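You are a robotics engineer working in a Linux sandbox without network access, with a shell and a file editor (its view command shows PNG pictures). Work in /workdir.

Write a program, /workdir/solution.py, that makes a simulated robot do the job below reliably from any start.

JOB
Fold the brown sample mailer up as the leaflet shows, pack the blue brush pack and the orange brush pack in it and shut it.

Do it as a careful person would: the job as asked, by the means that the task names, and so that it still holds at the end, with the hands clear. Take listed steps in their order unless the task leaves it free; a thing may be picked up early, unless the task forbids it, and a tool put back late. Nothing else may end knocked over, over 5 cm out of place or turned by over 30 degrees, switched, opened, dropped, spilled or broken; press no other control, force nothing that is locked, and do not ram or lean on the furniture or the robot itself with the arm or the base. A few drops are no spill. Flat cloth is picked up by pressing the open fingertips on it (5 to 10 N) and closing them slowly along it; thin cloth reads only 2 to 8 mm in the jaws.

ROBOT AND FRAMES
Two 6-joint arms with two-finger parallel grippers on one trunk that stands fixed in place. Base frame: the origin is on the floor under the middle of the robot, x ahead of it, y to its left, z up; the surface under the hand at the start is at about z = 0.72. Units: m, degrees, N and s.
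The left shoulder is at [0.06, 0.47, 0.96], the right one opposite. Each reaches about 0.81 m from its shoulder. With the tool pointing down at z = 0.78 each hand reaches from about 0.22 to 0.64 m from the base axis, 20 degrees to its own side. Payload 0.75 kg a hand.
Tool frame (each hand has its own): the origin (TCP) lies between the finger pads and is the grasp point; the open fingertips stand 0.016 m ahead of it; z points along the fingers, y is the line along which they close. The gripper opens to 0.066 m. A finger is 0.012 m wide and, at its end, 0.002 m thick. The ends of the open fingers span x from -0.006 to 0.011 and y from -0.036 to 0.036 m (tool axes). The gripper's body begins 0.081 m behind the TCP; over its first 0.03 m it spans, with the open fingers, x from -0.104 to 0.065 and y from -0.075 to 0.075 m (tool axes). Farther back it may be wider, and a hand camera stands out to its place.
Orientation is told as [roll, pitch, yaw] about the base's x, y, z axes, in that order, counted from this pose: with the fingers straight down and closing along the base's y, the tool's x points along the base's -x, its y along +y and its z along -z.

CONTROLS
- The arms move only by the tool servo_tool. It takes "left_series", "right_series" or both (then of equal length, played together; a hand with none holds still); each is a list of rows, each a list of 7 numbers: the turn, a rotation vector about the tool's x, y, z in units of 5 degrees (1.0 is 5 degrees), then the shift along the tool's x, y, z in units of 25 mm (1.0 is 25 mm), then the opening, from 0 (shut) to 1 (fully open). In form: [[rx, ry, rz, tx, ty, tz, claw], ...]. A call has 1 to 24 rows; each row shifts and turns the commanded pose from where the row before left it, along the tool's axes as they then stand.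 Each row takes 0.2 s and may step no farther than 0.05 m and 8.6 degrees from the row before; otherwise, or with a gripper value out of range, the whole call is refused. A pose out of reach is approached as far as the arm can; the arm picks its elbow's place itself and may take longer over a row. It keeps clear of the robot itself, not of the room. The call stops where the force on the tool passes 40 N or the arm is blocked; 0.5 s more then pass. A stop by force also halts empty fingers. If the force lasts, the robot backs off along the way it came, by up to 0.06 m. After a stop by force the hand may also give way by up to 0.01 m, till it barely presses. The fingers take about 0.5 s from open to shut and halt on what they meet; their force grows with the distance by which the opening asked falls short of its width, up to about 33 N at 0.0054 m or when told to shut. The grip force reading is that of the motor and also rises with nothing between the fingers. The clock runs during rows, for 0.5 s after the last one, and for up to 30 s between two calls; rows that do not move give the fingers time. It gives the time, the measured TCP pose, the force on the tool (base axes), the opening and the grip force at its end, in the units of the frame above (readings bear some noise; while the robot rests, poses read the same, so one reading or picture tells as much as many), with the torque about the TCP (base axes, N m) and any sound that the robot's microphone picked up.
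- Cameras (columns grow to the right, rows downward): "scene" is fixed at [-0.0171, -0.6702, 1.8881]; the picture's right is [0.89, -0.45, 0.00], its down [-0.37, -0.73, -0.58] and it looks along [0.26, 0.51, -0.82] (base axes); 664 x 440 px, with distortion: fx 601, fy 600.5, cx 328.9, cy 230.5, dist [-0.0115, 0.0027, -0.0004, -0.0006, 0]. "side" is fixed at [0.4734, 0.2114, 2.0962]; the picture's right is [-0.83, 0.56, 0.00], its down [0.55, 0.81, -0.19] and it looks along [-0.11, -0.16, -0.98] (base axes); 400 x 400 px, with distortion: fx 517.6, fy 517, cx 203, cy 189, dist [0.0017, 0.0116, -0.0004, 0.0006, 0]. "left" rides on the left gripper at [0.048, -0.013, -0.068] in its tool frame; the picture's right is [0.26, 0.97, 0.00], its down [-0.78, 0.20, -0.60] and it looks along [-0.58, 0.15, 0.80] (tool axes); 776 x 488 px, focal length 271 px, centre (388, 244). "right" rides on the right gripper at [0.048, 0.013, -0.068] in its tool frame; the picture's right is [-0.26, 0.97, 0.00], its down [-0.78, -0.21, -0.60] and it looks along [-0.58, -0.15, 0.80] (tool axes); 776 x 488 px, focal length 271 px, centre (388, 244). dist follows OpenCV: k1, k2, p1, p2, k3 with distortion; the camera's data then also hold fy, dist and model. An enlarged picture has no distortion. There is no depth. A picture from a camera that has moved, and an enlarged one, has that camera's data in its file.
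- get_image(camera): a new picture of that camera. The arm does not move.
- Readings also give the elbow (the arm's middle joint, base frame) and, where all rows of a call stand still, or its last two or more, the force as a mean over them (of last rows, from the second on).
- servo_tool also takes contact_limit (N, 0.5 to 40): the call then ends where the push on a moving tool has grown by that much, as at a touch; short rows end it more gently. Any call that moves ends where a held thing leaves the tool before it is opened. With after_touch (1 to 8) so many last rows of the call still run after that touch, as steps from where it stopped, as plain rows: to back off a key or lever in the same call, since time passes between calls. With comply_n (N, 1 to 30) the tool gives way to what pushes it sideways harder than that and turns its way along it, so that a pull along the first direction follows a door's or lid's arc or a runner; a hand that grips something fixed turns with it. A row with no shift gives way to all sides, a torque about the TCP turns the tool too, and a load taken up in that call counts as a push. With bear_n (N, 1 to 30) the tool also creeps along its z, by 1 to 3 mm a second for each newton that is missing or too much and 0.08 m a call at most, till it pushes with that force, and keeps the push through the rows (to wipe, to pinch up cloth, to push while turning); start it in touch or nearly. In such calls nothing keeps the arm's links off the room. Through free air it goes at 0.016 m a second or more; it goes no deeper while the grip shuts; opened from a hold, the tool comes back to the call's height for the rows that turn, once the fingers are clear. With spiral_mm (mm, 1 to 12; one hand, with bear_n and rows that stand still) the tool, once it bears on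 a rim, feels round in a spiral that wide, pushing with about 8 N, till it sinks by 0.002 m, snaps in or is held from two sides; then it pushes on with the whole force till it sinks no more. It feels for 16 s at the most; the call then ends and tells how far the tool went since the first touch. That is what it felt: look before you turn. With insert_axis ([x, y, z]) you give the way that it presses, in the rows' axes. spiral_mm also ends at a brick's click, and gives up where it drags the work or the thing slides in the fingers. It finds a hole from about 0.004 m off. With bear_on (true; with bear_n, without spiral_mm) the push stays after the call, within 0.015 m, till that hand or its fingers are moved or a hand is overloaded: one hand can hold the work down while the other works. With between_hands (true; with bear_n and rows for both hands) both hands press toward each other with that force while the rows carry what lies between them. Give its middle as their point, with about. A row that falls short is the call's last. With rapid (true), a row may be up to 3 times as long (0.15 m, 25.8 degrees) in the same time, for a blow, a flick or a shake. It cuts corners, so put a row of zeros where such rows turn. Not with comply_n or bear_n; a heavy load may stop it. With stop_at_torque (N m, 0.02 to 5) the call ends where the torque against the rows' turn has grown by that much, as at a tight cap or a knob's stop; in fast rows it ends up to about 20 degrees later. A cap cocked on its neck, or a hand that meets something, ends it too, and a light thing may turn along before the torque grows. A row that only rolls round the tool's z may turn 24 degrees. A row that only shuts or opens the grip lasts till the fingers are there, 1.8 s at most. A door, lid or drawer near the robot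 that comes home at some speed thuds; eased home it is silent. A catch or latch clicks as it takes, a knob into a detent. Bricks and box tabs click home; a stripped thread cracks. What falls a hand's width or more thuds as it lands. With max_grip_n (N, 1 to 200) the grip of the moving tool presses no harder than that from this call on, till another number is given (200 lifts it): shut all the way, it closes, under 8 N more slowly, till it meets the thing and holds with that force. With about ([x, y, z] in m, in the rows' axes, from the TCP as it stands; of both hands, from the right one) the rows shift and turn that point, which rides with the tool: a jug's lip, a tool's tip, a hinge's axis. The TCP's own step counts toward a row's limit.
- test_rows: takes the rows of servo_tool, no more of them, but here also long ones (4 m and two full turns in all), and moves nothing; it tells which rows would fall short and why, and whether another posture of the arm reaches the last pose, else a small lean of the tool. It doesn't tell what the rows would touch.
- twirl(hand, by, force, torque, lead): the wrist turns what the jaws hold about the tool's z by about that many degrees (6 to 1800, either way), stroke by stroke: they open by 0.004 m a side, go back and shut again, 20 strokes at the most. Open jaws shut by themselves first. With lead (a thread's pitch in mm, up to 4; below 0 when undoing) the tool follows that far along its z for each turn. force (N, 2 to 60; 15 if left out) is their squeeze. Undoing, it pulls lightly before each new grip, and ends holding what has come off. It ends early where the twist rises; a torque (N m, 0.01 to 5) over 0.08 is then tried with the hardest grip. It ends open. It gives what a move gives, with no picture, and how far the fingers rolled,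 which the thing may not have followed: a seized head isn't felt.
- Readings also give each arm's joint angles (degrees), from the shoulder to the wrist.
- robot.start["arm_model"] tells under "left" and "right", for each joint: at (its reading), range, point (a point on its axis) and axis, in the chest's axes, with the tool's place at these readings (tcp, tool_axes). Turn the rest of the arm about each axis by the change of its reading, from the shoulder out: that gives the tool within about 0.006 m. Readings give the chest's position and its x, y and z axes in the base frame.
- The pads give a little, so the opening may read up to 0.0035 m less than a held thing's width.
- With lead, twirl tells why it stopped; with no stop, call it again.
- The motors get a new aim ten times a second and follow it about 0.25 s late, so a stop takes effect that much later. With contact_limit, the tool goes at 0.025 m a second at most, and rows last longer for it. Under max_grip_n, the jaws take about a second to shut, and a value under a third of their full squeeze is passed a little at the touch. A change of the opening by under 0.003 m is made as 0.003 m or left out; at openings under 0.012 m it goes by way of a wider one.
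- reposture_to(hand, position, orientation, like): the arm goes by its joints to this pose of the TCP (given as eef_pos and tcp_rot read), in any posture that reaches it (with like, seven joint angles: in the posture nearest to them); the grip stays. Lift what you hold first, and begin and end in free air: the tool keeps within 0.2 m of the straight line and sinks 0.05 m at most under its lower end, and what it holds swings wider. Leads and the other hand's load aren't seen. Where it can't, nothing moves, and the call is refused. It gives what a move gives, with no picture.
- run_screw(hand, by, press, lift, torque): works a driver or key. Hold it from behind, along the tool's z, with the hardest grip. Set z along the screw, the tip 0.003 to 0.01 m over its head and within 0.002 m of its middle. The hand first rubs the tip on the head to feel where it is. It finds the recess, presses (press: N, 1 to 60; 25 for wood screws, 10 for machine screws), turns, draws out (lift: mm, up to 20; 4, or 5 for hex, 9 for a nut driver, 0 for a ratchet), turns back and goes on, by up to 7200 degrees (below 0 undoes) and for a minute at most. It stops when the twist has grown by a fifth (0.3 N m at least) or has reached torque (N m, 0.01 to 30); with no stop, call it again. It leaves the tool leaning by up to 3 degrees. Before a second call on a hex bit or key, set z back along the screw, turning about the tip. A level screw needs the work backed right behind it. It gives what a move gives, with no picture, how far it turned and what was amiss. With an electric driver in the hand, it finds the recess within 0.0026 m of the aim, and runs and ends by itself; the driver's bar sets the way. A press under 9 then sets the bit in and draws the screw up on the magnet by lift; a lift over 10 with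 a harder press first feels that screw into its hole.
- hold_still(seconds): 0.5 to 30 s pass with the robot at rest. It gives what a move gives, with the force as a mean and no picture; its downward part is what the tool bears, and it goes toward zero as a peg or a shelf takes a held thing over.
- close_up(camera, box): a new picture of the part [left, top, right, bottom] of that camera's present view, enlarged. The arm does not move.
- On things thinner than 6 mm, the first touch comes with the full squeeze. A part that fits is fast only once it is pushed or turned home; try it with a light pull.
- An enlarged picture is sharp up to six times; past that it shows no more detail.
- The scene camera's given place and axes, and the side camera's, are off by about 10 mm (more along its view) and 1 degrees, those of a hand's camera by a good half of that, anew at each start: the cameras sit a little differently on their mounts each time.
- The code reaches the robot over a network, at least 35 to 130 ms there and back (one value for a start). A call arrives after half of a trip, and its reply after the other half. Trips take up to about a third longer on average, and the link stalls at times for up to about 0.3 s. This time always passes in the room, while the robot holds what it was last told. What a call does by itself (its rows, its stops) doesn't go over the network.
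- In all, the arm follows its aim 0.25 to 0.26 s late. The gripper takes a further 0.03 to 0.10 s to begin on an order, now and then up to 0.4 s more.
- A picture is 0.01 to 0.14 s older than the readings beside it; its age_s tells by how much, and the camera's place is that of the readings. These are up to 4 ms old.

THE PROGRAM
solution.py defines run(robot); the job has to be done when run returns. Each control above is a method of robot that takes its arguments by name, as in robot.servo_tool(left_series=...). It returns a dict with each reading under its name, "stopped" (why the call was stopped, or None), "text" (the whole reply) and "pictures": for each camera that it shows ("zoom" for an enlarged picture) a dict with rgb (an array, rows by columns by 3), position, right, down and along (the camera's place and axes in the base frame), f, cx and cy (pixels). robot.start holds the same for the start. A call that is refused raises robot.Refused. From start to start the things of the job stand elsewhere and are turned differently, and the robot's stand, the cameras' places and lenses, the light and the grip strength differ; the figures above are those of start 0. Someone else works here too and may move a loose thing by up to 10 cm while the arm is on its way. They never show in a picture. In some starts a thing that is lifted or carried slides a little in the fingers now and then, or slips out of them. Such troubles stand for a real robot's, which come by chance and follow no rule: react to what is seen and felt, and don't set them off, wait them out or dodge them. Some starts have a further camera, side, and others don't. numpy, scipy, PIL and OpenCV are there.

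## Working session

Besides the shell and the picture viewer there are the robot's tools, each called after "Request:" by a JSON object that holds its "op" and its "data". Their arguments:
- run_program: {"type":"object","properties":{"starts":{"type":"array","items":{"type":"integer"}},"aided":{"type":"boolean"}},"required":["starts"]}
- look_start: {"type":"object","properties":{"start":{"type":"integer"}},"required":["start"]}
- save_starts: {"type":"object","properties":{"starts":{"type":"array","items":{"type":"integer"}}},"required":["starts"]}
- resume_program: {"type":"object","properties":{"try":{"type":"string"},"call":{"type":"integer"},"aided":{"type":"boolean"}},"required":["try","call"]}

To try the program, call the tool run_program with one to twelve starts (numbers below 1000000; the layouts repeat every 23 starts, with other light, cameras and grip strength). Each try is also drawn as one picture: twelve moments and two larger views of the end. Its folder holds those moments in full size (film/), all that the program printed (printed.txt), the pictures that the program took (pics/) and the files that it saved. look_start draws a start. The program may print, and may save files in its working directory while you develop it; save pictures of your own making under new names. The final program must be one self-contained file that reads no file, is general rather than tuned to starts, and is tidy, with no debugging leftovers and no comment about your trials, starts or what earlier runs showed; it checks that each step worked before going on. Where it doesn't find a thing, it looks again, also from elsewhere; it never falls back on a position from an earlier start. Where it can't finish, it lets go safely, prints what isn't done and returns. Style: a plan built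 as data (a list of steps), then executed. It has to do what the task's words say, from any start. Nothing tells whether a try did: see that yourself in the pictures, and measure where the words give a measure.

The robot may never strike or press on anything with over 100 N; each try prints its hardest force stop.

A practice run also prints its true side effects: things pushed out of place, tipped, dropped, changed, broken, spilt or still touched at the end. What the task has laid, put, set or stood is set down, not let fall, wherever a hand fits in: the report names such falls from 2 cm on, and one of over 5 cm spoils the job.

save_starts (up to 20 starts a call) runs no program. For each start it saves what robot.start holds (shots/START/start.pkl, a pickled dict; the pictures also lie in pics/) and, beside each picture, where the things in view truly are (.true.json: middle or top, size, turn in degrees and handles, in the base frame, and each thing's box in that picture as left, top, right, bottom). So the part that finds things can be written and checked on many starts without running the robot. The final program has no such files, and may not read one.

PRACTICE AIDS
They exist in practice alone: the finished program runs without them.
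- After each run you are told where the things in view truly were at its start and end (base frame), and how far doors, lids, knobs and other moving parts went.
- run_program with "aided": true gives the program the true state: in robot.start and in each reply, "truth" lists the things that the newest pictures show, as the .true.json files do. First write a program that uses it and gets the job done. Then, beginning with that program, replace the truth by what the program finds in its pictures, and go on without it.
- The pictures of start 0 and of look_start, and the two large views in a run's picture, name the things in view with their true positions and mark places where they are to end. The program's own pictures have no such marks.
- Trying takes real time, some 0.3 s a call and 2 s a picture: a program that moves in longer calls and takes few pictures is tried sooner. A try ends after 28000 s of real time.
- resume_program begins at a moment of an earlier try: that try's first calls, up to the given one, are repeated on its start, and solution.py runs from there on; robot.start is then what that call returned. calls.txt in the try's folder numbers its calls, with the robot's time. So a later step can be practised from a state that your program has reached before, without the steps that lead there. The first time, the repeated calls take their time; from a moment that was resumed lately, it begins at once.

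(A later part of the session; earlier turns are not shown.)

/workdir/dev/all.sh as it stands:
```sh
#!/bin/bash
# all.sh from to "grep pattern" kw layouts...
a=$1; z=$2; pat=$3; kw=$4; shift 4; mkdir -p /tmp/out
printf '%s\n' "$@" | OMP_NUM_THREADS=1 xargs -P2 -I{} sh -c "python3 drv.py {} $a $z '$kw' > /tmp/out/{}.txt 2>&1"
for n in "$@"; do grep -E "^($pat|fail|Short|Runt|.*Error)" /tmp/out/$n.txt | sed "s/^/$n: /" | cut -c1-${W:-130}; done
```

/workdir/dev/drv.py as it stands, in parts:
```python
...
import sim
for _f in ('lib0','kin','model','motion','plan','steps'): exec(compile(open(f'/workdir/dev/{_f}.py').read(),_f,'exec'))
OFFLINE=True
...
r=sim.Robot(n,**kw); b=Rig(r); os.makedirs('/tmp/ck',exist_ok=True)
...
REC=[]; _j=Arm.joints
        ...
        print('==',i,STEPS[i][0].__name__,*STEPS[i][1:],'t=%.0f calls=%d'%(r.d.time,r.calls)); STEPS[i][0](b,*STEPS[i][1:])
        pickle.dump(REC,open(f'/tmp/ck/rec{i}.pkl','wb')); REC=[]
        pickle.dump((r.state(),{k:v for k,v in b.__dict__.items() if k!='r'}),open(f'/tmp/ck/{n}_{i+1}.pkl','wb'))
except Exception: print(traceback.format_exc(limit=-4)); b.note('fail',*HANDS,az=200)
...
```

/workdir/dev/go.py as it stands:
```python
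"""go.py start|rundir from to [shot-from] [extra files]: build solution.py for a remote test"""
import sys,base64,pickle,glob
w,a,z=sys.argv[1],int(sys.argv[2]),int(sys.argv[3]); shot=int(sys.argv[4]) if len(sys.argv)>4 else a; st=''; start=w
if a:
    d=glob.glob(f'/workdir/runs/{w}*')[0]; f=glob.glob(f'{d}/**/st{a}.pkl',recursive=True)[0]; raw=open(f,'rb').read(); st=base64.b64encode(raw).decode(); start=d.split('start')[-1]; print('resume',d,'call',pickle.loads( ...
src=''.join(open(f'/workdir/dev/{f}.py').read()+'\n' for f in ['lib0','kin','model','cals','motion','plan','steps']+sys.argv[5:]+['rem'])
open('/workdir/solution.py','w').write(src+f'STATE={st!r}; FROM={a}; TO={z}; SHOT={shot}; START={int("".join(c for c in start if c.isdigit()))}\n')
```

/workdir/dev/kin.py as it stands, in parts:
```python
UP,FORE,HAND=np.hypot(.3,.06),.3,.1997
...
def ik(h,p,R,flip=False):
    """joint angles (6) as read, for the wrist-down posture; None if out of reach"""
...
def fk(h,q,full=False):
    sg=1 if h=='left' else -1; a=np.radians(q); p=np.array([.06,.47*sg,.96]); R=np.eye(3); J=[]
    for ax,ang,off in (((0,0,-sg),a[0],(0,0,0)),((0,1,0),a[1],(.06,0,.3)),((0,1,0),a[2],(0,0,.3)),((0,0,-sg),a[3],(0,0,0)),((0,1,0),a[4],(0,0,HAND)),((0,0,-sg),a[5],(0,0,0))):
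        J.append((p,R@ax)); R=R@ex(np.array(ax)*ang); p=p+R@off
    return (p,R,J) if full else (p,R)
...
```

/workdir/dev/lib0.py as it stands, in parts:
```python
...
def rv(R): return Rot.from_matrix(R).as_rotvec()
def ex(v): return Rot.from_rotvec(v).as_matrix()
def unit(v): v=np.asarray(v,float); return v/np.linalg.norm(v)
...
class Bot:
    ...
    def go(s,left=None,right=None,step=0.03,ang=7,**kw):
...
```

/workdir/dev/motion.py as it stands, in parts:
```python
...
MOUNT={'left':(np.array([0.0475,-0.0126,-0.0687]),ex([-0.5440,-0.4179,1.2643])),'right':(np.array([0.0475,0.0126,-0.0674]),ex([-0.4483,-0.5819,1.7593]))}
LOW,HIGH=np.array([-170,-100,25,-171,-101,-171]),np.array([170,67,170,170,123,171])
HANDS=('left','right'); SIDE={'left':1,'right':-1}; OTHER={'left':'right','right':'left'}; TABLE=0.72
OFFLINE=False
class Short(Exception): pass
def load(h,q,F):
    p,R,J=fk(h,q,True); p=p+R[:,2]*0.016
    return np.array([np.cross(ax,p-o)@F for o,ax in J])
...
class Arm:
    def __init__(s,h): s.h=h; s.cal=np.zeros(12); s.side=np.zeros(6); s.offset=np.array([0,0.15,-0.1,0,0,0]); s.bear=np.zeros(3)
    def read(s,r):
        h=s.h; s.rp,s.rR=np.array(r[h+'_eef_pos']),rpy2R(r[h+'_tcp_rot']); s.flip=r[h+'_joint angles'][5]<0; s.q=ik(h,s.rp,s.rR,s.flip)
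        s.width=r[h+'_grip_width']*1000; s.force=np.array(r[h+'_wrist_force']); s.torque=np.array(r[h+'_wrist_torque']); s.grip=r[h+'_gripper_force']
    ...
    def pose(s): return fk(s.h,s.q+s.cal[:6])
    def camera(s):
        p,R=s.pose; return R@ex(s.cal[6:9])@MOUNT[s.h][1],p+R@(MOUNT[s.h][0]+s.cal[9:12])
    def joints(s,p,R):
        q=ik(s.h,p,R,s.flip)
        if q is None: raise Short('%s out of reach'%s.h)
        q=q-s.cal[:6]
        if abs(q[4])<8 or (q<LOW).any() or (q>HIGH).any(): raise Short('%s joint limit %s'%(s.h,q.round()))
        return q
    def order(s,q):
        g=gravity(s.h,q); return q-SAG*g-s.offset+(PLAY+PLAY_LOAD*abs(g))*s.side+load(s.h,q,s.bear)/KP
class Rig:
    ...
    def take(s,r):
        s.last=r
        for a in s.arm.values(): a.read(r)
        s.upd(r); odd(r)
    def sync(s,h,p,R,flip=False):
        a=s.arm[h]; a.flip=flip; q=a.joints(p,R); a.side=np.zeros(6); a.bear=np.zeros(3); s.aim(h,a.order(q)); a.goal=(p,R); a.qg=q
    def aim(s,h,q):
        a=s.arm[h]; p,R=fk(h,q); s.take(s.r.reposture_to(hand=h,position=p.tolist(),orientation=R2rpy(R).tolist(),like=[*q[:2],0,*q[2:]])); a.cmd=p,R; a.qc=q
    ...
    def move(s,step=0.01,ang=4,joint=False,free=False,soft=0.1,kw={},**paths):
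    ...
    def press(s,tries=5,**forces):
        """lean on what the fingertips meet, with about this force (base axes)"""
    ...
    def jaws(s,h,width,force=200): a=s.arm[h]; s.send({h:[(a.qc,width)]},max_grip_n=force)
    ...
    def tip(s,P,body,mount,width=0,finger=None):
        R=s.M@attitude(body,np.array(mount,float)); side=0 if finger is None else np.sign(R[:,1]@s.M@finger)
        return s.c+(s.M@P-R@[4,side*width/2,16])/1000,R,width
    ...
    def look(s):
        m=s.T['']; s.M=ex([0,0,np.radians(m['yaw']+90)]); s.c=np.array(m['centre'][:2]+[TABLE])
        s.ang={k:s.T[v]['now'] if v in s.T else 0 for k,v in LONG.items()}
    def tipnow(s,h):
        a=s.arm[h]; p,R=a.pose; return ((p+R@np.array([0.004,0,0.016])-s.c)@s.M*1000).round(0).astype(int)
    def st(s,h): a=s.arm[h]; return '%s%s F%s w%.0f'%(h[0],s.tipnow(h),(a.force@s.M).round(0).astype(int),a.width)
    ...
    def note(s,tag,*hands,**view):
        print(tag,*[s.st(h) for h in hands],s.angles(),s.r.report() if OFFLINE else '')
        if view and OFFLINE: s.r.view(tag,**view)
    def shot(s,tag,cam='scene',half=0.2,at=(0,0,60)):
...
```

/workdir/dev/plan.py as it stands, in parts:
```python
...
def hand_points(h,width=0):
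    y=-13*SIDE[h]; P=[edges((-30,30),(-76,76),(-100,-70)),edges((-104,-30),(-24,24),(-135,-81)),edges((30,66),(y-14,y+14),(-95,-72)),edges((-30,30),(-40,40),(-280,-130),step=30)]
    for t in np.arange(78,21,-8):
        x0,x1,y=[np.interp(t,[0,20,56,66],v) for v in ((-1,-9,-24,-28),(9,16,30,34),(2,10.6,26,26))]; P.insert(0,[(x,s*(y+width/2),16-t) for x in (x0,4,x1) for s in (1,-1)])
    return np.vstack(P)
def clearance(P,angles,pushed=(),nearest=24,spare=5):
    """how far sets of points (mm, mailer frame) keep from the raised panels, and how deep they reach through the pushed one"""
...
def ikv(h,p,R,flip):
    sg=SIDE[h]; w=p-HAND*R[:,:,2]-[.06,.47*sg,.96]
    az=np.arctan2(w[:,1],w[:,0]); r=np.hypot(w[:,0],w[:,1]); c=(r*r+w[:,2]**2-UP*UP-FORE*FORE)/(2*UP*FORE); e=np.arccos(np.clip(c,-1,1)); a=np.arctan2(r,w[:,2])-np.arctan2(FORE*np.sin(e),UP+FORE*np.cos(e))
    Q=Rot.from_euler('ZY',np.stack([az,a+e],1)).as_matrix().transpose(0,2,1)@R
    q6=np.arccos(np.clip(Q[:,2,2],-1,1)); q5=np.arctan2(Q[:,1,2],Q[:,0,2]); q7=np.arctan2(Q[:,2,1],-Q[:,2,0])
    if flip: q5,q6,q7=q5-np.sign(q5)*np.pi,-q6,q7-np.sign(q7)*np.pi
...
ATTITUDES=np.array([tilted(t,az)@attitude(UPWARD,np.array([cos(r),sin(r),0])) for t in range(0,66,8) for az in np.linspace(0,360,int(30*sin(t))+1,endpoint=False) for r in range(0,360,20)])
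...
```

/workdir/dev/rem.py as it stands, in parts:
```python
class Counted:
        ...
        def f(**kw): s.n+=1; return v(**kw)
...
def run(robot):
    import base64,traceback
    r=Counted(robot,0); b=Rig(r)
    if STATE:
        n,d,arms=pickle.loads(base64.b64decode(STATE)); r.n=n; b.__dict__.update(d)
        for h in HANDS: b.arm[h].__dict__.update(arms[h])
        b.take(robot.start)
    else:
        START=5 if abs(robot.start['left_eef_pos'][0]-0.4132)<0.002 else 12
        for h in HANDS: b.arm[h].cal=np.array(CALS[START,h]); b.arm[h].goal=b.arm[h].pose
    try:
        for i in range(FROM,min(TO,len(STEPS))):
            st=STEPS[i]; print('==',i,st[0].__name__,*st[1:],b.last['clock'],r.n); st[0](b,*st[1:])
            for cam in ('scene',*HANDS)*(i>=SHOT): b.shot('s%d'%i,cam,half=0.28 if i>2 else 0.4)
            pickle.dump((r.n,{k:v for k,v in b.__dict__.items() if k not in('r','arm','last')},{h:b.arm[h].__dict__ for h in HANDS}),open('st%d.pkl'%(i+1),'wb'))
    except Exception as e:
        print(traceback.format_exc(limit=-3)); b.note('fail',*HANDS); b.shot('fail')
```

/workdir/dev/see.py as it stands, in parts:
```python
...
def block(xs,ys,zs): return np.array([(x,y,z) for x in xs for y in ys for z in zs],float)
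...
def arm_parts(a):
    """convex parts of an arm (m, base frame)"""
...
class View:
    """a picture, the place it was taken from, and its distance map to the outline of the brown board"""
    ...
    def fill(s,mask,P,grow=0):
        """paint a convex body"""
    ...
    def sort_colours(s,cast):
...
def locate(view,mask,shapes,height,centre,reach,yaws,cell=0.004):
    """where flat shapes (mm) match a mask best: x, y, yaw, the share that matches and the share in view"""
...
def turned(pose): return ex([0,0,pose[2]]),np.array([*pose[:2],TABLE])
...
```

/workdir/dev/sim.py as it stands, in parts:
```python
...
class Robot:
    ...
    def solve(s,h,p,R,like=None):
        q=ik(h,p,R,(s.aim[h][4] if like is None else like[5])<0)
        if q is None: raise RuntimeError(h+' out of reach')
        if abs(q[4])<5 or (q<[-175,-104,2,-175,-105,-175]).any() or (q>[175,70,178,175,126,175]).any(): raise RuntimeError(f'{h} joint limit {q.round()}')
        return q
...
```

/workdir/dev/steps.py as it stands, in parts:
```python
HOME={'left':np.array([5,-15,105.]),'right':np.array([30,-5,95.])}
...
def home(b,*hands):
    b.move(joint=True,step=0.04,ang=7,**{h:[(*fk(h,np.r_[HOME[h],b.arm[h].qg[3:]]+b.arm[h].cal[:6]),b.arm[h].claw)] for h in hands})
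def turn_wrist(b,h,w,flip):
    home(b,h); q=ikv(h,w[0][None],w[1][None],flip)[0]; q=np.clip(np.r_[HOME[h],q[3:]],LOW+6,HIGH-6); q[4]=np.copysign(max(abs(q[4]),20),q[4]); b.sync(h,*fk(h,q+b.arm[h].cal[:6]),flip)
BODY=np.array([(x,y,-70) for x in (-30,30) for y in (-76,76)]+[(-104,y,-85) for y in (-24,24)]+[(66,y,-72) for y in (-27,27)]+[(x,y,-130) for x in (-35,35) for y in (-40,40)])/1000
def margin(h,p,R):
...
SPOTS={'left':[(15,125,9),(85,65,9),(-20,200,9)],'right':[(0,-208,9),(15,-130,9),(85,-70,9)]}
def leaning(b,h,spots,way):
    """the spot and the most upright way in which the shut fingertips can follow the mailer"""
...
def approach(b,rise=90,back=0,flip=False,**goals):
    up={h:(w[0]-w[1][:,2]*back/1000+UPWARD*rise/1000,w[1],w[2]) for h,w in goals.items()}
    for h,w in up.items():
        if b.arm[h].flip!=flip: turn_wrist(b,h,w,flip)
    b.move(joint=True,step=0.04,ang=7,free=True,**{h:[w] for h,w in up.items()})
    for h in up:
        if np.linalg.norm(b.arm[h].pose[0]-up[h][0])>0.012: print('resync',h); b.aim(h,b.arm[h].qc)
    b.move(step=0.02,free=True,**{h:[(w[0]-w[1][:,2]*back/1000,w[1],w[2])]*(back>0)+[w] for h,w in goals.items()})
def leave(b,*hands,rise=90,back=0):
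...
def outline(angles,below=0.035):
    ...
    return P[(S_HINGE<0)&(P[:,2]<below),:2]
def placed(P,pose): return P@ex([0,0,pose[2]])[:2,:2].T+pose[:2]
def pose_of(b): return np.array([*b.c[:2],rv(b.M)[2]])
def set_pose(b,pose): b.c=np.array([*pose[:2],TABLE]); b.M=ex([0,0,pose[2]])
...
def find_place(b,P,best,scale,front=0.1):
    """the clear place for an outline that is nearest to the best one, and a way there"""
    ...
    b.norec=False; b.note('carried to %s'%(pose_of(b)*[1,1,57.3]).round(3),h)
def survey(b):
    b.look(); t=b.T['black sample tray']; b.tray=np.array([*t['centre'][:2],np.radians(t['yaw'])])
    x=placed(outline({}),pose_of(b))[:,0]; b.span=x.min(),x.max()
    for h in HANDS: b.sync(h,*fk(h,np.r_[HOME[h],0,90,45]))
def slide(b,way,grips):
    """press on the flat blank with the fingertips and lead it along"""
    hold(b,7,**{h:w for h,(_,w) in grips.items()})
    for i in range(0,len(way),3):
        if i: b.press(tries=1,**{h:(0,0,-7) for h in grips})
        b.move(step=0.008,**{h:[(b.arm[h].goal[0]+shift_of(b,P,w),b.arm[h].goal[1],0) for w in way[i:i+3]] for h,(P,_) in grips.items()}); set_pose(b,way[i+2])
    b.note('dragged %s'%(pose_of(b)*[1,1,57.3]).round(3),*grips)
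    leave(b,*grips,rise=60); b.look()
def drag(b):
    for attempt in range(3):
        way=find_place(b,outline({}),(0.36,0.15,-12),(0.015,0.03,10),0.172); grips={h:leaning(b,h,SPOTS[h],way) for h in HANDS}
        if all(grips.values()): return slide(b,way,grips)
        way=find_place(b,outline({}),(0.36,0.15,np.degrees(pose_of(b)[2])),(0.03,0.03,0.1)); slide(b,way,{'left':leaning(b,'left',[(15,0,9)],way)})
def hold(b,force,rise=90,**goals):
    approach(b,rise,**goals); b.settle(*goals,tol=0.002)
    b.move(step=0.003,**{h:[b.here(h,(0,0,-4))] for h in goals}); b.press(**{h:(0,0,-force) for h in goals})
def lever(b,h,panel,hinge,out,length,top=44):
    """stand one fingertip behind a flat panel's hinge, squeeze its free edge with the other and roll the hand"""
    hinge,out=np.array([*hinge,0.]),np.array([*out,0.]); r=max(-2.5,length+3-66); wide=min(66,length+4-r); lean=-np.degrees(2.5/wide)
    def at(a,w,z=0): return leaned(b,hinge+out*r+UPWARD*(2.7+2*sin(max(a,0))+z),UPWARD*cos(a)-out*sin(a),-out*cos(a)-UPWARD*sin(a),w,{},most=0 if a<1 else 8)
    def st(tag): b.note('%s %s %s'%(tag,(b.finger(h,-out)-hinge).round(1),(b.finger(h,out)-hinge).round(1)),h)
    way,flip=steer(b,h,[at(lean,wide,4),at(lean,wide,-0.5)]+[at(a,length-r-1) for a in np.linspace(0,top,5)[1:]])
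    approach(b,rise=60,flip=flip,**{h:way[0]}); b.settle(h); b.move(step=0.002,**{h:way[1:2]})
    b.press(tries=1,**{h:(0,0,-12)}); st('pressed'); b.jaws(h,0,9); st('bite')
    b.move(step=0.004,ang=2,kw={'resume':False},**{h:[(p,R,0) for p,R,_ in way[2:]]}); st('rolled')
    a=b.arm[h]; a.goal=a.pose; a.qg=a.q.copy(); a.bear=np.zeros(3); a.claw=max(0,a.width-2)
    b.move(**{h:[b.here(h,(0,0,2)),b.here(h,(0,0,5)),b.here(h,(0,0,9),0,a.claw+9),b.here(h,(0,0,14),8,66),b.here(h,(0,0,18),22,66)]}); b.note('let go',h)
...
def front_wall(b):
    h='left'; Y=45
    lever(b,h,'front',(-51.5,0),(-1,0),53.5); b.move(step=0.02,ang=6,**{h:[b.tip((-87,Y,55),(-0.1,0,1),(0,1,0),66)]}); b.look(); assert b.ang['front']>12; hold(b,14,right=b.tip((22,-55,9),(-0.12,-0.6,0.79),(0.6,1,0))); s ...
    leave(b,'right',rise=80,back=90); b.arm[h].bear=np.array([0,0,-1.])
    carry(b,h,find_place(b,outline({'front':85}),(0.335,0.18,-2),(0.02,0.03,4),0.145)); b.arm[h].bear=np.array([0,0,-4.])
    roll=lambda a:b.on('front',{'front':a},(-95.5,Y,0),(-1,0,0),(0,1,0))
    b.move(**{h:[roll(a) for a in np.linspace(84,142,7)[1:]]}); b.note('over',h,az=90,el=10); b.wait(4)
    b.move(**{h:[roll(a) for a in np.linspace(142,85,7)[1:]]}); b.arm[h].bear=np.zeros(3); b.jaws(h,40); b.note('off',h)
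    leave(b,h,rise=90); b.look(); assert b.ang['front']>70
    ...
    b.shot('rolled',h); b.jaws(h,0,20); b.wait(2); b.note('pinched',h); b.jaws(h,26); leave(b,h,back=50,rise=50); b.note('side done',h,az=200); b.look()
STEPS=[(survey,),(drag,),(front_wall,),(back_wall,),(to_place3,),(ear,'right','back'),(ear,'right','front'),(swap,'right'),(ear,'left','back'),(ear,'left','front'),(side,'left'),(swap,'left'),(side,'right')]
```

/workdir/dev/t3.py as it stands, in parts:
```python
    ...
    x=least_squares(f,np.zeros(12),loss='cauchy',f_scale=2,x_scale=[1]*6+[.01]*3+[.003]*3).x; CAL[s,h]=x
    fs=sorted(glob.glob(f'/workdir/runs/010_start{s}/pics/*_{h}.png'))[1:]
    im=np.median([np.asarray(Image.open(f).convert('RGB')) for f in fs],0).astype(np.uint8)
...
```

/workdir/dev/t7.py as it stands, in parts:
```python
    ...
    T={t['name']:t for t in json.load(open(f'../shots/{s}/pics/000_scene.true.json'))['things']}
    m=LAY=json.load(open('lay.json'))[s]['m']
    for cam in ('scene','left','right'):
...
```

View /workdir/pics/m.png

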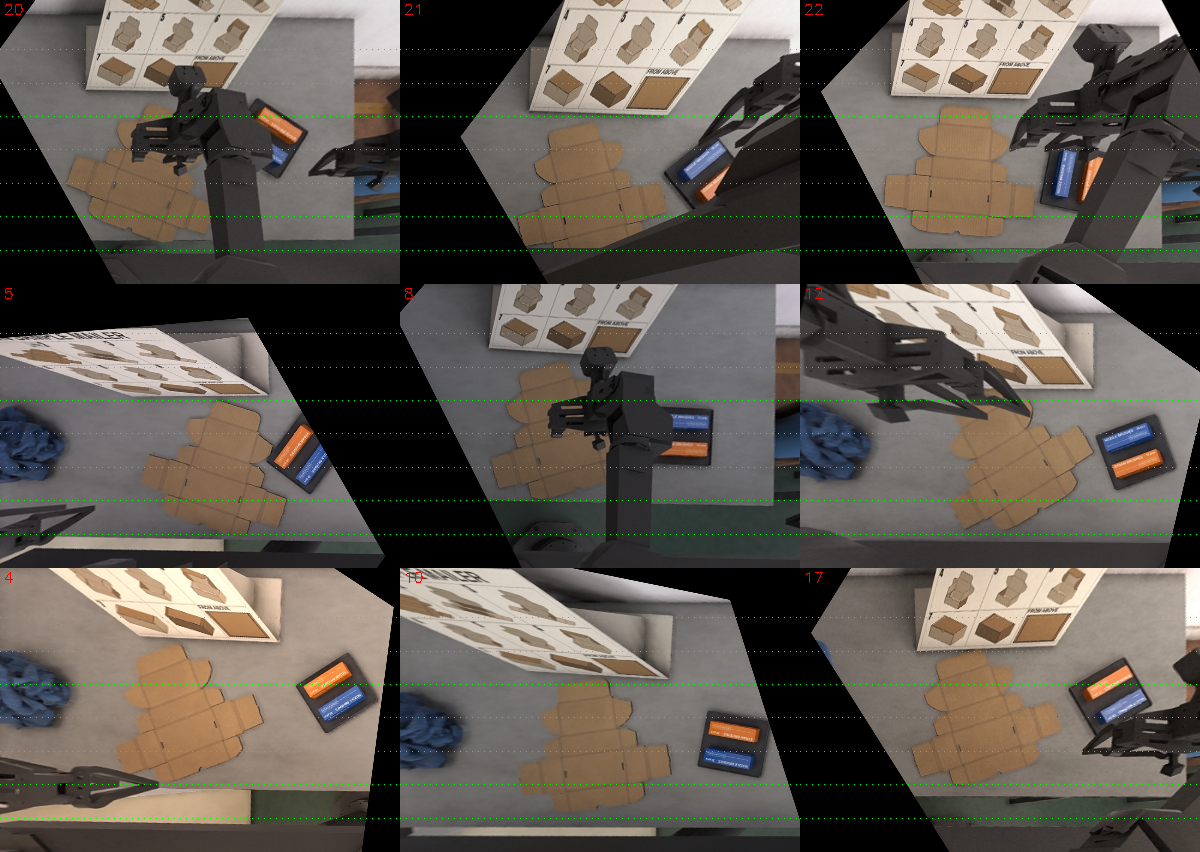

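```bash
cd /workdir/dev; cat > look.py <<'E'
def fkv(h,Q):
    """tool positions and axes, elbows and wrists for rows of joint angles"""
    sg=SIDE[h]; a=np.radians(Q); turn=lambda seq,*v:Rot.from_euler(seq,np.stack(v,1)).as_matrix()
    elbow=[.06,.47*sg,.96]+turn('ZY',-sg*a[:,0],a[:,1])@[.06,0,.3]; F=turn('ZY',-sg*a[:,0],a[:,1]+a[:,2]); wrist=elbow+F[:,:,2]*FORE
    R=F@turn('ZYZ',-sg*a[:,3],a[:,4],-sg*a[:,5]); return wrist+R[:,:,2]*HAND,R,elbow,wrist
def arm_points(b,h,Q,width):
    p,R,elbow,wrist=fkv(h,Q+b.arm[h].cal[:6]); hand=np.vstack([block((4,),(-width/2,width/2),(16,)),hand_points(h,width)]); hand=hand[hand[:,2]>-230]
    links=elbow[:,None]+(wrist-elbow)[:,None]*np.linspace(0,1,6)[:,None]
    return np.concatenate([p[:,None]+hand@R.transpose(0,2,1)/1000,(links[:,:,None]+block(*[(-0.035,0.035)]*3)).reshape(len(Q),-1,3)],1)
def gaps(b,h,Q,width):
    """how far (mm) an arm at these joint angles keeps from everything around it"""
    P=arm_points(b,h,Q,width); x,y,z=np.moveaxis(P,-1,0); g=b.arm[OTHER[h]]; other=cKDTree(arm_points(b,g.h,g.qg[None],g.claw)[0])
    leaflet=np.maximum.reduce([b.leaflet[0]+0.25*(z-TABLE)-x,abs(y-b.leaflet[1])-0.28,z-1.08]); tray=np.maximum(np.hypot(x-b.tray[0],y-b.tray[1])-0.13,z-TABLE-0.022)
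    room=np.minimum.reduce([np.maximum(x-0.155,z-0.83),leaflet,tray,np.maximum(0.53-y,z-0.83)]).min(1)*1000; apart=other.query(P[:,::3],distance_upper_bound=0.1)[0].min(1)*1000-25
    gap,through=clearance((P-b.c)@b.M*1000,b.ang,nearest=0)
    return np.minimum.reduce([room,apart,gap-through])
def travel(b,h,q,width=None,want=22):
    """go by the joints, round whatever is in the way"""
    a=b.arm[h]; width=a.claw if width is None else width; q0=a.qg; flip=bool(q[4]<0)
    if flip!=a.flip:
        travel(b,h,np.r_[HOME[h],q0[3:]],width); b.sync(h,*fk(h,np.r_[HOME[h],q[3:]]+a.cal[:6]),flip); q0=a.qg
    def raised(q):
        p,R=fkv(h,q[None]+a.cal[:6])[:2]; Q=np.vstack([ikv(h,p+shift,R,flip) for shift in ((0,0,0.07),(-0.03,0,0.15),(0,0.1*SIDE[h],0.1))])-a.cal[:6]
        return [[]]+[[v] for v in Q if (v>LOW).all() and (v<HIGH).all() and v[4]*q[4]>0 and abs(v[4])>12]+[[np.r_[q[0],min(q[1],-5),95,q[3:]]]]
    ways=[np.array([q0,*u,*v,q]) for u in raised(q0) for v in raised(q)]+[np.array([q0,np.r_[HOME[h],q0[3:]],np.r_[HOME[h],q[3:]],q])]
    length=lambda w:np.abs(np.diff(w,axis=0)*[2,2,2,1,1,1]).max(1).sum(); best=(-np.inf,None); ends=gaps(b,h,np.array([q0,q]),max(width,a.claw))
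    for way in sorted(ways,key=length):
        Q=np.vstack([np.linspace(u,v,int(np.abs((v-u)*[3,3,3,1,1,0.7]).max()/7)+2) for u,v in zip(way,way[1:])]); tips=fkv(h,Q)[0]
        need=np.minimum(want,np.min([e-2+150*np.linalg.norm(tips-t,axis=1) for e,t in zip(ends,tips[[0,-1]])],axis=0)); spare=(gaps(b,h,Q,max(width,a.claw))-need).min()
        if spare>best[0]: best=spare,way
        if spare>=0: break
    if best[0]<-5 or len(best[1])>2: print('   travel',h,len(best[1]),'%.0f'%best[0],ends.round())
    b.move(joint=True,step=0.04,ang=7,free=True,**{h:[(*fk(h,v+a.cal[:6]),width) for v in best[1][1:]]})
def viewpoints(b,h,targets,distances,count=500):
    """joint angles from which the hand's camera sees a target above its fingers"""
    rng=np.random.default_rng(0); R=ATTITUDES[rng.integers(len(ATTITUDES),size=8*count)]; a=b.arm[h]
    p=np.array(targets)[rng.integers(len(targets),size=len(R))]-R@unit([-0.22,0,1])*rng.choice(distances,len(R))[:,None]-R@MOUNT[h][0]
    q,spare=room(b,h,p,R,a.flip); return q[(spare>8)&(abs(q[:,4])>20)][:count]
def gather(b,h,count):
    """take pictures of the flat blank in postures that differ as much as they can, and calibrate the arm from them"""
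    a=b.arm[h]; Q=viewpoints(b,h,[b.c+b.M@(x,y*SIDE[h],0) for x,y in ((0,0.03),(0.04,0.1),(-0.03,0.1))],(0.17,0.21,0.26,0.32)); Q=Q[gaps(b,h,Q,66)>(30 if a.shots else 50)]
    p,R=fkv(h,Q)[:2]; apart=lambda q:np.linalg.norm((Q-q)*[3,3,3,1,1.5,0.8],axis=1); tried=[shot[1] for shot in a.shots]; want=len(tried)+count; views=[]
    for _ in range(count+4):
        worth=np.min([apart(q) for q in tried],axis=0)-0.25*apart(a.qg) if a.shots else 600*p[:,2]-300*R[:,2,2]-0.5*apart(a.qg)+sum(np.minimum(apart(q),60) for q in tried)
        tried.append(Q[worth.argmax()]); travel(b,h,tried[-1],66,30); views.append(snap(b,h)); add_shot(b,h,views[-1])
        if len(a.shots)==want: return views
    raise Short('the %s camera does not find the flat mailer'%h)
def scene_view(b):
    reply=b.r.get_image(camera='scene'); b.take(reply); pic=reply['pictures']['scene']; view=View(pic,np.stack([pic[k] for k in ('right','down','along')],1),np.array(pic['position']))
    for a in b.arm.values():
        for P in arm_parts(a): view.fill(view.blind,P,6)
    cast=view.cast(); view.sort_colours(np.array([0.05,0.1]) if cast is None else cast); b.keep(view,'scene')
    return view
E
python3 - <<'E'
s=open('/workdir/dev/motion.py').read()
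s=s.replace("s.bear=np.zeros(3)\n    def read","s.bear=np.zeros(3); s.shots=[]; s.cast=None\n    def read")
s=s.replace("    def tipnow(s,h):","""    def keep(s,view,cam):
        s.n+=1; pickle.dump(dict(call=s.r.n,cam=cam,f=view.f,centre=view.centre,R=view.R,p=view.p,T=dict(s.T),tag=s.tag,arms={h:dict(q=a.q,cal=a.cal,width=a.width,cast=a.cast) for h,a in s.arm.items()},pose=pose_of(s) if hasattr(s,'c') else None,ang=dict(s.ang)),open('k%03d.pkl'%s.r.n,'wb'))
    def tipnow(s,h):""")
open('/workdir/dev/motion.py','w').write(s)
s=open('/workdir/dev/steps.py').read()
a=s.index("def survey(b):"); z=s.index("def slide(")
s=s[:a]+'''def note_room(b):
    x=placed(outline({}),pose_of(b))[:,0]; b.span=x.min(),x.max(); b.leaflet=x.max()+0.005,b.c[1]
def survey(b):
    b.ang=dict.fromkeys(HINGES,0); t=b.T.get('black sample tray') or b.T['blue brush pack']; b.tray=np.array([*t['centre'][:2],np.radians(t['yaw'])])
    for h in HANDS: b.arm[h].claw=66; b.sync(h,*fk(h,np.r_[HOME[h],0,90,45]))
    if OFFLINE: b.look(); return note_room(b)
    view=scene_view(b); pose,match,share=locate(view,view.brown,OUTLINES,TABLE,(0.39,0.19),0.18,np.radians(np.arange(-60,61,3)),0.006)
    print('scene',pose*[1,1,57.3],match,share); set_pose(b,pose); note_room(b); b.places=[pose]
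    for h in HANDS: gather(b,h,7); note_room(b); home(b,h); b.compare()
    t=b.T['black sample tray']; b.tray=np.array([*t['centre'][:2],np.radians(t['yaw'])])
'''+s[z:]
s=s.replace("""    b.move(joint=True,step=0.04,ang=7,**{h:[(*fk(h,np.r_[HOME[h],b.arm[h].qg[3:]]+b.arm[h].cal[:6]),b.arm[h].claw)] for h in hands})
def turn_wrist(b,h,w,flip):
    home(b,h); q=ikv(h,w[0][None],w[1][None],flip)[0]; q=np.clip(np.r_[HOME[h],q[3:]],LOW+6,HIGH-6); q[4]=np.copysign(max(abs(q[4]),20),q[4]); b.sync(h,*fk(h,q+b.arm[h].cal[:6]),flip)
""","""    for h in hands: travel(b,h,np.r_[HOME[h],b.arm[h].qg[3:]])
""")
s=s.replace("""    for h,w in up.items():
        if b.arm[h].flip!=flip: turn_wrist(b,h,w,flip)
    b.move(joint=True,step=0.04,ang=7,free=True,**{h:[w] for h,w in up.items()})
""","""    for h,w in up.items(): travel(b,h,b.arm[h].joints(*w[:2],flip),w[2])
""")
s=s.replace("def placed(P,pose): return P@ex([0,0,pose[2]])[:2,:2].T+pose[:2]\n","")
open('/workdir/dev/steps.py','w').write(s)
s=open('/workdir/dev/motion.py').read()
s=s.replace("""    def joints(s,p,R):
        q=ik(s.h,p,R,s.flip)""","""    def joints(s,p,R,flip=None):
        q=ik(s.h,p,R,s.flip if flip is None else flip)""")
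s=s.replace("    def tipnow(s,h):","""    def compare(s):
        m=s.T['']; print('   vs truth',((s.c-m['centre'])[:2]*1000).round(1),round((np.degrees(rv(s.M)[2])-m['yaw']-90+180)%360-180,1),*[(a.cal*np.repeat([1,1,57.3,1000],3)).round(1) for a in s.arm.values()])
    def tipnow(s,h):""")
open('/workdir/dev/motion.py','w').write(s)
s=open('/workdir/dev/drv.py').read()
s=s.replace("'plan','steps'","'plan','see','look','steps'")
a=s.index("REC=[]"); z=s.index("try:")
s=s[:a]+s[z:]; s=s.replace("        pickle.dump(REC,open(f'/tmp/ck/rec{i}.pkl','wb')); REC=[]\n","")
open('/workdir/dev/drv.py','w').write(s)
s=open('/workdir/dev/go.py').read()
s=s.replace("'cals','motion','plan','steps'","'motion','plan','see','look','steps'")
open('/workdir/dev/go.py','w').write(s)
s=open('/workdir/dev/rem.py').read()
a=s.index("    else:\n"); z=s.index("    try:")
s=s[:a]+s[z:]
s=s.replace("st=STEPS[i]; print(","st=STEPS[i]; b.tag=i; print(").replace("            for cam in ('scene',*HANDS)*(i>=SHOT): b.shot('s%d'%i,cam,half=0.28 if i>2 else 0.4)\n","")
s=s.replace("print(traceback.format_exc(limit=-3)); b.note('fail',*HANDS); b.shot('fail')","print(type(e).__name__,e,[(f.name,f.lineno) for f in traceback.extract_tb(e.__traceback__)][1:]); b.note('fail',*HANDS)\n    print('end',b.last['clock'],r.n)")
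open('/workdir/dev/rem.py','w').write(s)
E
cat > x3.py <<'E'
def snap(b,h): b.note('snap %s'%b.arm[h].q.round(),h)
def add_shot(b,h,v): b.arm[h].shots.append((0,b.arm[h].q))
def cal(b):
    for h in HANDS: gather(b,h,7); home(b,h)
STEPS.insert(1,(cal,))
E
for n in 20 5; do X=x3 python3 drv.py $n 0 2 | cut -c1-170; done
```

```text
== 0 survey t=0 calls=1
== 1 cal t=2 calls=3
snap [  9. -11. 121.  -0.  70.   9.] l[-58 103 228] F[0 0 0] w66  |m [0 0] -0 t0 
snap [  64.   58.   55.  -33.  113. -156.] l[  48 -167  108] F[0 0 0] w66  |m [0 0] -0 t0 
snap [ 21.  53.  65.  -8. 109. 162.] l[55 70 81] F[0 0 0] w66  |m [0 0] -0 t0 
snap [ 59.  32. 120. -46.  74.  91.] l[-45   7  76] F[0 0 0] w66  |m [0 0] -0 t0 
snap [  50.  -31.  159.  -54.   37. -130.] l[-81  29 182] F[0 0 0] w66  |m [0 0] -0 t0 
snap [  53.   22.  114.  -30.   65. -149.] l[ -6 -44  95] F[0 0 0] w66  |m [0 0] -0 t0 
snap [  -6.   29.   85.   18.   82. -151.] l[ 74 170 151] F[0 0 0] w66  |m [0 0] -0 t0 
snap [66. 39. 58.  2. 59. 45.] r[  28 -217  199] F[0 0 0] w66  |m [0 0] -0 t0 
snap [  53.   29.  116.  128.   27. -107.] r[  67 -304  105] F[0 0 0] w66  |m [0 0] -0 t0 
   travel right 3 3 [67. 53.]
snap [ 54.  32. 120. 151.  38. 128.] r[  80 -303  102] F[0 0 0] w66  |m [0 0] -0 t0 
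snap [  54.   54.   65.   71.   34. -159.] r[  70 -150  101] F[0 0 0] w66  |m [0 0] -0 t0 
   travel right 3 9 [61. 80.]
snap [  90.   45.   56.  -37.   59. -117.] r[-114 -199  191] F[0 0 0] w66  |m [0 0] -0 t0 
snap [ 68.  26.  91.   6.  23. -77.] r[   3 -244  177] F[0 0 0] w66  |m [0 0] -0 t0 
snap [66. 26. 93. 11. 21. 96.] r[  17 -250  174] F[0 0 0] w66  |m [0 0] -0 t0 
== 0 survey t=0 calls=1
== 1 cal t=2 calls=3
snap [ 24. -10. 123.  17.  64.  57.] l[-62 148 222] F[0 0 0] w66  |m [0 0] -0 t0 
snap [ 34.  55.  37.   3. 111. -86.] l[122  97 149] F[0 0 0] w66  |m [0 0] -0 t0 
snap [ 71.  32.  78. -20.  95. 154.] l[-51 -43 179] F[0 0 0] w66  |m [0 0] -0 t0 
snap [ 94.  -5. 137. -47.  62. -98.] l[-154   35  182] F[0 0 0] w66  |m [0 0] -0 t0 
   travel left 4 10 [58. 63.]
snap [  26.    8.  145.   96.   28. -162.] l[-33  97  95] F[0 0 0] w66  |m [0 0] -0 t0 
snap [  17.   25.   91.   24.   73. -132.] l[ 78 168 151] F[0 0 0] w66  |m [0 0] -0 t0 
snap [  6.  44.  92.  39.  89. 129.] l[ 19 179  77] F[0 0 0] w66  |m [0 0] -0 t0 
snap [60. 15. 93.  0. 56.  0.] r[  32 -188  213] F[0 0 0] w66  |m [0 0] -0 t0 
snap [ 49.  57.  37.  30.  97. 130.] r[  46 -104  154] F[0 0 0] w66  |m [0 0] -0 t0 
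snap [  82.   47.   42.  -22.   83. -157.] r[-87 -51 213] F[0 0 0] w66  |m [0 0] -0 t0 
snap [  30.   53.   64.   58.   78. -151.] r[ 166 -139  118] F[0 0 0] w66  |m [0 0] -0 t0 
snap [  32.   15.  147.  120.   45. -122.] r[  56 -305  105] F[0 0 0] w66  |m [0 0] -0 t0 
snap [ 45.  17. 133. 124.  34. 149.] r[  48 -217  127] F[0 0 0] w66  |m [0 0] -0 t0 
snap [ 18.  44.  90.  67.  76. 141.] r[ 190 -237  110] F[0 0 0] w66  |m [0 0] -0 t0 
```

```bash
cd /workdir/dev; python3 - <<'E'
s=open('motion.py').read()
a=s.index("    def sync("); z=s.index("    def aim(")
s=s[:a]+'''    def swing(s,h,q,depth=0):
        """go straight to these joint angles"""
        a=s.arm[h]; a.side=np.clip(a.side+(q-a.q)/0.5,-1,1); a.bear=np.zeros(3)
        try: s.aim(h,a.order(q))
        except s.r.Refused as why:
            print('   refused',why)
            if depth>1: raise Short(str(why))
            s.swing(h,(a.q+q)/2,depth+1); s.swing(h,q,depth+1)
        a.goal=fk(h,q+a.cal[:6]); a.qg=q
'''+s[z:]
open('motion.py','w').write(s)
s=open('look.py').read()
s=s.replace("""    if flip!=a.flip:
        travel(b,h,np.r_[HOME[h],q0[3:]],width); b.sync(h,*fk(h,np.r_[HOME[h],q[3:]]+a.cal[:6]),flip); q0=a.qg
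""","")
s=s.replace("ikv(h,p+shift,R,flip)","ikv(h,p+shift,R,q[4]<0)").replace("; flip=bool(q[4]<0)","")
s=s.replace("""    b.move(joint=True,step=0.04,ang=7,free=True,**{h:[(*fk(h,v+a.cal[:6]),width) for v in best[1][1:]]})
""","""    for v in best[1][1:]: b.swing(h,v)
    if abs(width-a.claw)>1: b.jaws(h,width)
""")
open('look.py','w').write(s)
s=open('steps.py').read()
s=s.replace("for h in HANDS: b.arm[h].claw=66; b.sync(h,*fk(h,np.r_[HOME[h],0,90,45]))","for h in HANDS: b.swing(h,np.r_[HOME[h],0,90,45]); b.jaws(h,66)")
s=s.replace("""    for h in up:
        if np.linalg.norm(b.arm[h].pose[0]-up[h][0])>0.012: print('resync',h); b.aim(h,b.arm[h].qc)
""","")
a=s.index("def drag(b):"); z=s.index("def hold(")
s=s[:a]+'''def drag(b):
    for attempt in range(4):
        way=find_place(b,outline({}),(0.36,0.15,-12),(0.015,0.03,10),0.172)
        if not way or attempt and (abs(way[-1]-pose_of(b))<[0.012,0.02,0.1]).all(): return
        grips={h:leaning(b,h,SPOTS[h],way) for h in HANDS}
        if not all(grips.values()):
            way=find_place(b,outline({}),(0.36,0.15,np.degrees(pose_of(b)[2])),(0.03,0.03,0.1)); grips={'left':leaning(b,'left',[(15,0,9)],way)}
        slide(b,way,grips)
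def recalibrate(b):
    if OFFLINE: return
    b.places.append(pose_of(b)); home(b,'left')
    for h in HANDS[::-1]: gather(b,h,5); home(b,h); b.compare()
'''+s[z:]
s=s.replace("STEPS=[(survey,),(drag,),","STEPS=[(survey,),(drag,),(recalibrate,),")
a=s.index("def lever("); z=s.index("    hinge,out=",a)
s=s.replace("def lever(b,h,panel,hinge,out,length,top=44):","def lever(b,h,panel,hinge,out,length,top=44,press=12,squeeze=9):").replace("b.press(tries=1,**{h:(0,0,-12)}); st('pressed'); b.jaws(h,0,9); st('bite')","b.press(tries=1,**{h:(0,0,-press)}); st('pressed'); b.jaws(h,0,squeeze); st('bite')")
s=s.replace("""    lever(b,h,'front',(-51.5,0),(-1,0),53.5); b.move(step=0.02,ang=6,**{h:[b.tip((-87,Y,55),(-0.1,0,1),(0,1,0),66)]}); b.look(); assert b.ang['front']>12; hold""","""    for attempt in range(3):
        lever(b,h,'front',(-51.5,0),(-1,0),53.5,press=20,squeeze=18); b.move(step=0.02,ang=6,**{h:[b.tip((-87,Y,55),(-0.1,0,1),(0,1,0),66)]}); b.look()
        if b.ang['front']>9: break
    hold""")
open('steps.py','w').write(s)
s=open('sim.py').read()
s=s.replace("q=ik(h,p,R,(s.aim[h][4] if like is None else like[5])<0)","q=ik(h,p,R,(s.aim[h][4] if like is None else like[5])<0)").replace("if abs(q[4])<5 or","if abs(q[4])<5 and like is None or")
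open('sim.py','w').write(s)
E
grep -n "sync" *.py | grep -v '^e[0-9]' | cut -c1-120; W=150 ./all.sh 0 4 "==|dragged|rolled|let go|pinched|off|   travel" "" 12 5 20 8
```

```text
12: == 0 survey t=0 calls=1
12: == 1 drag t=5 calls=5
12: dragged [ 0.35   0.15  -8.001] l[  6 121   3] F[-5 -1 11] w0 r[  10 -214    3] F[ 4 -2  7] w0 topL=1 |m [-2 -9] 4 t0 R.tipp>innerR:11 R.tipm>inner
12: == 2 recalibrate t=25 calls=17
12: == 3 front_wall t=25 calls=17
12: rolled [-2.4 -0.   5.1] [-37.4   0.   39.2] l[-71   0  22] F[-1  0 17] w49 front=48 |m [-1  0] 0 t0 L.tipm>floor:25 L.tipp>front:27 L.tipm>front:2
12: let go l[-56   0  56] F[0 0 0] w66 front=24 |m [12 -3] -0 t0 L.tipp>front:30 L.tipm>front:35
12: pinched l[-56  45  45] F[-1 -1 -6] w3 front=84 |m [0 0] -0 t0 R.tipp>floor:9 R.tipm>floor:15 L.tipp>front:34 L.tipm>front:33
12: off l[-57  47  43] F[0 0 0] w40 front=83 back=0 fearL=0 fearR=0 |m [-2  2] 0 t0 L.tipp>front:38 L.tipm>front:37
5: == 0 survey t=0 calls=1
5: == 1 drag t=5 calls=5
5: dragged [  0.33    0.19  -28.002] l[ 12 114   3] F[ 0 -3  8] w0 r[  31 -134    3] F[ 3 -3  9] w0 topR=1 |m [  9 -13] 5 t0 R.tipp>outerR:7 R.tipm>ou
5: == 2 recalibrate t=23 calls=17
5: == 3 front_wall t=23 calls=17
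5:    travel left 3 -1 [ 47. -15.]
5: Short: force
5: fail l[-65  17  28] F[-12  14  20] w36 r[  17 -128   59] F[  8 -22  -3] w0 front=49 |m [ 9 13] -2 t0 L.tipm>floor:25 L.tipp>front:28 L.tipm>front:1
20: == 0 survey t=0 calls=1
20: == 1 drag t=5 calls=5
20: dragged [0.36 0.2  0.  ] l[ 15 132   3] F[1 3 7] w0 r[ -10 -203    4] F[-2  2  7] w0  |m [-3 16] -3 t0 R.tipp>innerR:8 R.tipm>innerR:8 L.tipp>oute
20: == 2 recalibrate t=25 calls=17
20: == 3 front_wall t=25 calls=17
20: rolled [-2.7 -0.   5.2] [-37.5   0.   39.3] l[-72   0  22] F[-4  0 19] w49 front=48 |m [-1  0] 0 t0 L.tipm>floor:24 L.tipp>front:27 L.tipm>front:2
20: let go l[-56   0  56] F[0 0 0] w66 front=24 |m [ 9 -1] -0 t0 L.tipp>front:25 L.tipm>front:22
20: Short: right joint limit [60. 69. 42. 18. 34. -3.]
20: fail l[-96  46  55] F[0 0 0] w66 r[ 22 -56  99] F[0 0 0] w0  |m [0 0] -0 t0 
8: == 0 survey t=0 calls=1
8: == 1 drag t=5 calls=5
8: dragged [ 0.39   0.28  16.001] l[18  1  3] F[ 3 -1  5] w0  |m [ 36 -19] 0 t0 L.tipp>floor:11 L.tipm>floor:11
8: dragged [ 0.39   0.28  16.001] l[18  1  3] F[ 3 -1  5] w0  |m [ 20 -11] -0 t0 L.tipp>floor:9 L.tipm>floor:9
8: dragged [0.365 0.19  0.   ] l[ 14 135   3] F[0 5 9] w0 r[   7 -211    5] F[-1  2  7] w0 topL=1 |m [9 7] 3 t0 R.tipp>innerR:10 R.tipm>innerR:10 L.ti
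8: == 2 recalibrate t=57 calls=39
8: == 3 front_wall t=57 calls=39
8: rolled [-2.3  0.1  5.3] [-37.1   0.   39.2] l[-71   0  22] F[-4  1 20] w49 front=47 |m [0 0] -0 t0 L.tipp>floor:25 L.tipm>front:27 L.tipp>front:25
8: let go l[-56   0  56] F[0 0 0] w66 front=24 |m [ 8 -2] -1 t0 L.tipp>front:15 L.tipm>front:25 innerR>tray:0
8: Short: left joint limit [  52.   24.  116.  -12.   52. -173.]
8: fail l[-56   0  56] F[0 0 0] w66 r[ -13 -219   65] F[0 0 0] w0  |m [ 8 -2] -1 t0 
```

```bash
cd /workdir/dev; python3 - <<'E'
s=open('rem.py').read()
s=s.replace("    import base64,traceback\n","    import base64,traceback,sys,time\n    real=sys.stdout; sys.stdout=open('log.txt','w',buffering=1)\n    try: run2(robot)\n    finally: sys.stdout=real\ndef run2(robot):\n    import base64,traceback,time\n    t0=time.time()\n")
s=s.replace("b.last['clock'],r.n); st[0]","b.last['clock'],r.n,'real %.0f'%(time.time()-t0)); st[0]").replace("print('end',b.last['clock'],r.n)","print('end',b.last['clock'],r.n,'real %.0f'%(time.time()-t0))")
open('rem.py','w').write(s)
s=open('steps.py').read()
s=s.replace("    if OFFLINE: return\n    b.places","    if OFFLINE: return home(b,*HANDS)\n    b.places")
s=s.replace("""    t=b.T['black sample tray']; b.tray=np.array([*t['centre'][:2],np.radians(t['yaw'])])
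def slide""","""    b.tray=np.array([*(np.array(b.T['blue brush pack']['centre'])+b.T['orange brush pack']['centre'])[:2]/2,np.radians(b.T['blue brush pack']['yaw']-90)])
def slide""")
s=s.replace("t=b.T.get('black sample tray') or b.T['blue brush pack']; b.tray=np.array([*t['centre'][:2],np.radians(t['yaw'])])","b.tray=np.array([0.45,-0.18,0])")
s=s.replace("if OFFLINE: b.look(); return note_room(b)","if OFFLINE: b.look(); t=b.T['black sample tray']; b.tray=np.array([*t['centre'][:2],np.radians(t['yaw'])]); return note_room(b)")
s=s.replace("leave(b,*grips,rise=60); b.look()","leave(b,*grips,rise=60); OFFLINE or snap(b,'left'); b.look()")
s=s.replace("b.move(step=0.02,ang=6,**{h:[b.tip((-87,Y,55),(-0.1,0,1),(0,1,0),66)]}); b.look()\n","leave(b,h); OFFLINE or snap(b,h); b.look(); b.note('after',h)\n")
s=s.replace("        if b.ang['front']>9: break\n","        if b.ang['front']>12: break\n    if not OFFLINE: return\n")
open('steps.py','w').write(s)
E
python3 go.py 0 0 4; cat > t10.py <<'E'
# dry test of the calibration code on old pictures
for f in ('lib0','kin','model','motion','plan','see','look'): exec(open(f'/workdir/dev/{f}.py').read())
import glob,time
def pose_of(b): return np.array([*b.c[:2],rv(b.M)[2]])
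def set_pose(b,pose): b.M,b.c=turned(pose)
class B: pass
for s in (5,12):
    b=B(); b.arm={h:Arm(h) for h in HANDS}; m=np.array(json.load(open('lay.json'))[s]['m']); set_pose(b,m+[0.015,-0.02,0.03]); b.places=[pose_of(b)]
    for h in HANDS:
        a=b.arm[h]; a.width=66; a.qg=np.zeros(6)
    for h in HANDS:
        a=b.arm[h]
        for f in sorted(glob.glob(f'/workdir/runs/010_start{s}/pics/*_{h}.png'))[1:9]:
            j=json.load(open(f[:-3]+'json')); Rc=np.stack([j[k] for k in('right','down','along')],1); R=Rc@MOUNT[h][1].T; U,_,V=np.linalg.svd(R); R=U@V; a.q=ik(h,j['position']-R@MOUNT[h][0],R)
            t=time.time(); v=View(dict(j,rgb=np.asarray(Image.open(f).convert('RGB'))),*a.camera()); v.q=a.q.copy()
            for P in arm_parts(a)[:4]: v.fill(v.blind,P,4 if a.shots else 14)
            if a.cast is None: a.cast=v.cast()
            v.sort_colours(a.cast); add_shot(b,h,v)
        print(time.time()-t,(pose_of(b)-m)*[1000,1000,57.3],(a.cal*np.repeat([1,1,57.3,1000],3)).round(1))
E
python3 t10.py
```

```text
   shot left (np.int64(139), 140, np.float64(0.34539659321308136)) True
   shot left (np.int64(135), 136, np.float64(0.23202475160360336)) True
   shot left (np.int64(123), 124, np.float64(0.2958798259496689)) True
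   shot left (np.int64(120), 121, np.float64(0.12189260870218277)) True
   shot left (np.int64(115), 119, np.float64(0.1436963975429535)) True
   shot left (np.int64(94), 95, np.float64(0.19425523281097412)) True
   shot left (np.int64(107), 108, np.float64(0.18315042555332184)) True
   shot left (np.int64(154), 163, np.float64(0.27757328748703003)) True
0.3008248805999756 [-8.5126 -9.1502 -1.6008] [-0.  -0.1  0.   4.3  0.3 -1.5  0.5 -0.5  0.  -3.3  0.3  4.1]
   shot right (np.int64(161), 164, np.float64(0.20809666067361832)) True
   shot right (np.int64(129), 144, np.float64(0.17564621567726135)) True
   shot right (np.int64(169), 170, np.float64(0.26015037298202515)) True
   shot right (np.int64(115), 115, np.float64(0.14528734982013702)) True
   shot right (np.int64(147), 149, np.float64(0.21601763367652893)) True
   shot right (np.int64(130), 131, np.float64(0.12020952999591827)) True
   shot right (np.int64(207), 214, np.float64(0.24754908680915833)) True
   shot right (np.int64(155), 161, np.float64(0.23922808468341827)) True
0.39111781120300293 [1.716  0.4394 0.1195] [ -0.1  -0.2   0.1   0.6  -0.2  -0.9  -0.3   0.3  -0.   10.2   1.1 -13.8]
   shot left (np.int64(180), 186, np.float64(0.21992071717977524)) True
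   shot left (np.int64(149), 156, np.float64(0.23661580681800842)) True
   shot left (np.int64(158), 160, np.float64(0.22020184248685837)) True
   shot left (np.int64(155), 165, np.float64(0.2753452956676483)) True
   shot left (np.int64(97), 99, np.float64(0.25744473934173584)) True
   shot left (np.int64(136), 139, np.float64(0.26542413234710693)) True
   shot left (np.int64(188), 196, np.float64(0.24544482678174973)) True
   shot left (np.int64(143), 146, np.float64(0.28197602927684784)) True
0.2733287811279297 [6.6898 1.8283 0.1486] [-0.   0.3 -0.  -0.3 -1.7  3.6  0.5 -0.1 -0.1  1.   1.1  6. ]
   shot right (np.int64(141), 146, np.float64(0.21783918142318726)) True
   shot right (np.int64(107), 113, np.float64(0.1644444614648819)) True
   shot right (np.int64(90), 90, np.float64(0.1805247962474823)) True
   shot right (np.int64(150), 152, np.float64(0.3007877469062805)) True
   shot right (np.int64(133), 136, np.float64(0.24867645651102066)) True
   shot right (np.int64(144), 144, np.float64(0.21030164510011673)) True
   shot right (np.int64(121), 122, np.float64(0.15841709077358246)) True
   shot right (np.int64(87), 93, np.float64(0.1707010418176651)) True
0.35933423042297363 [ 4.4208  1.1066 -0.2435] [-0.7  0.3 -0.3  1.   0.3 -4.7  0.3 -0.5 -0.1 -7.6  0.6 -0. ]
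```

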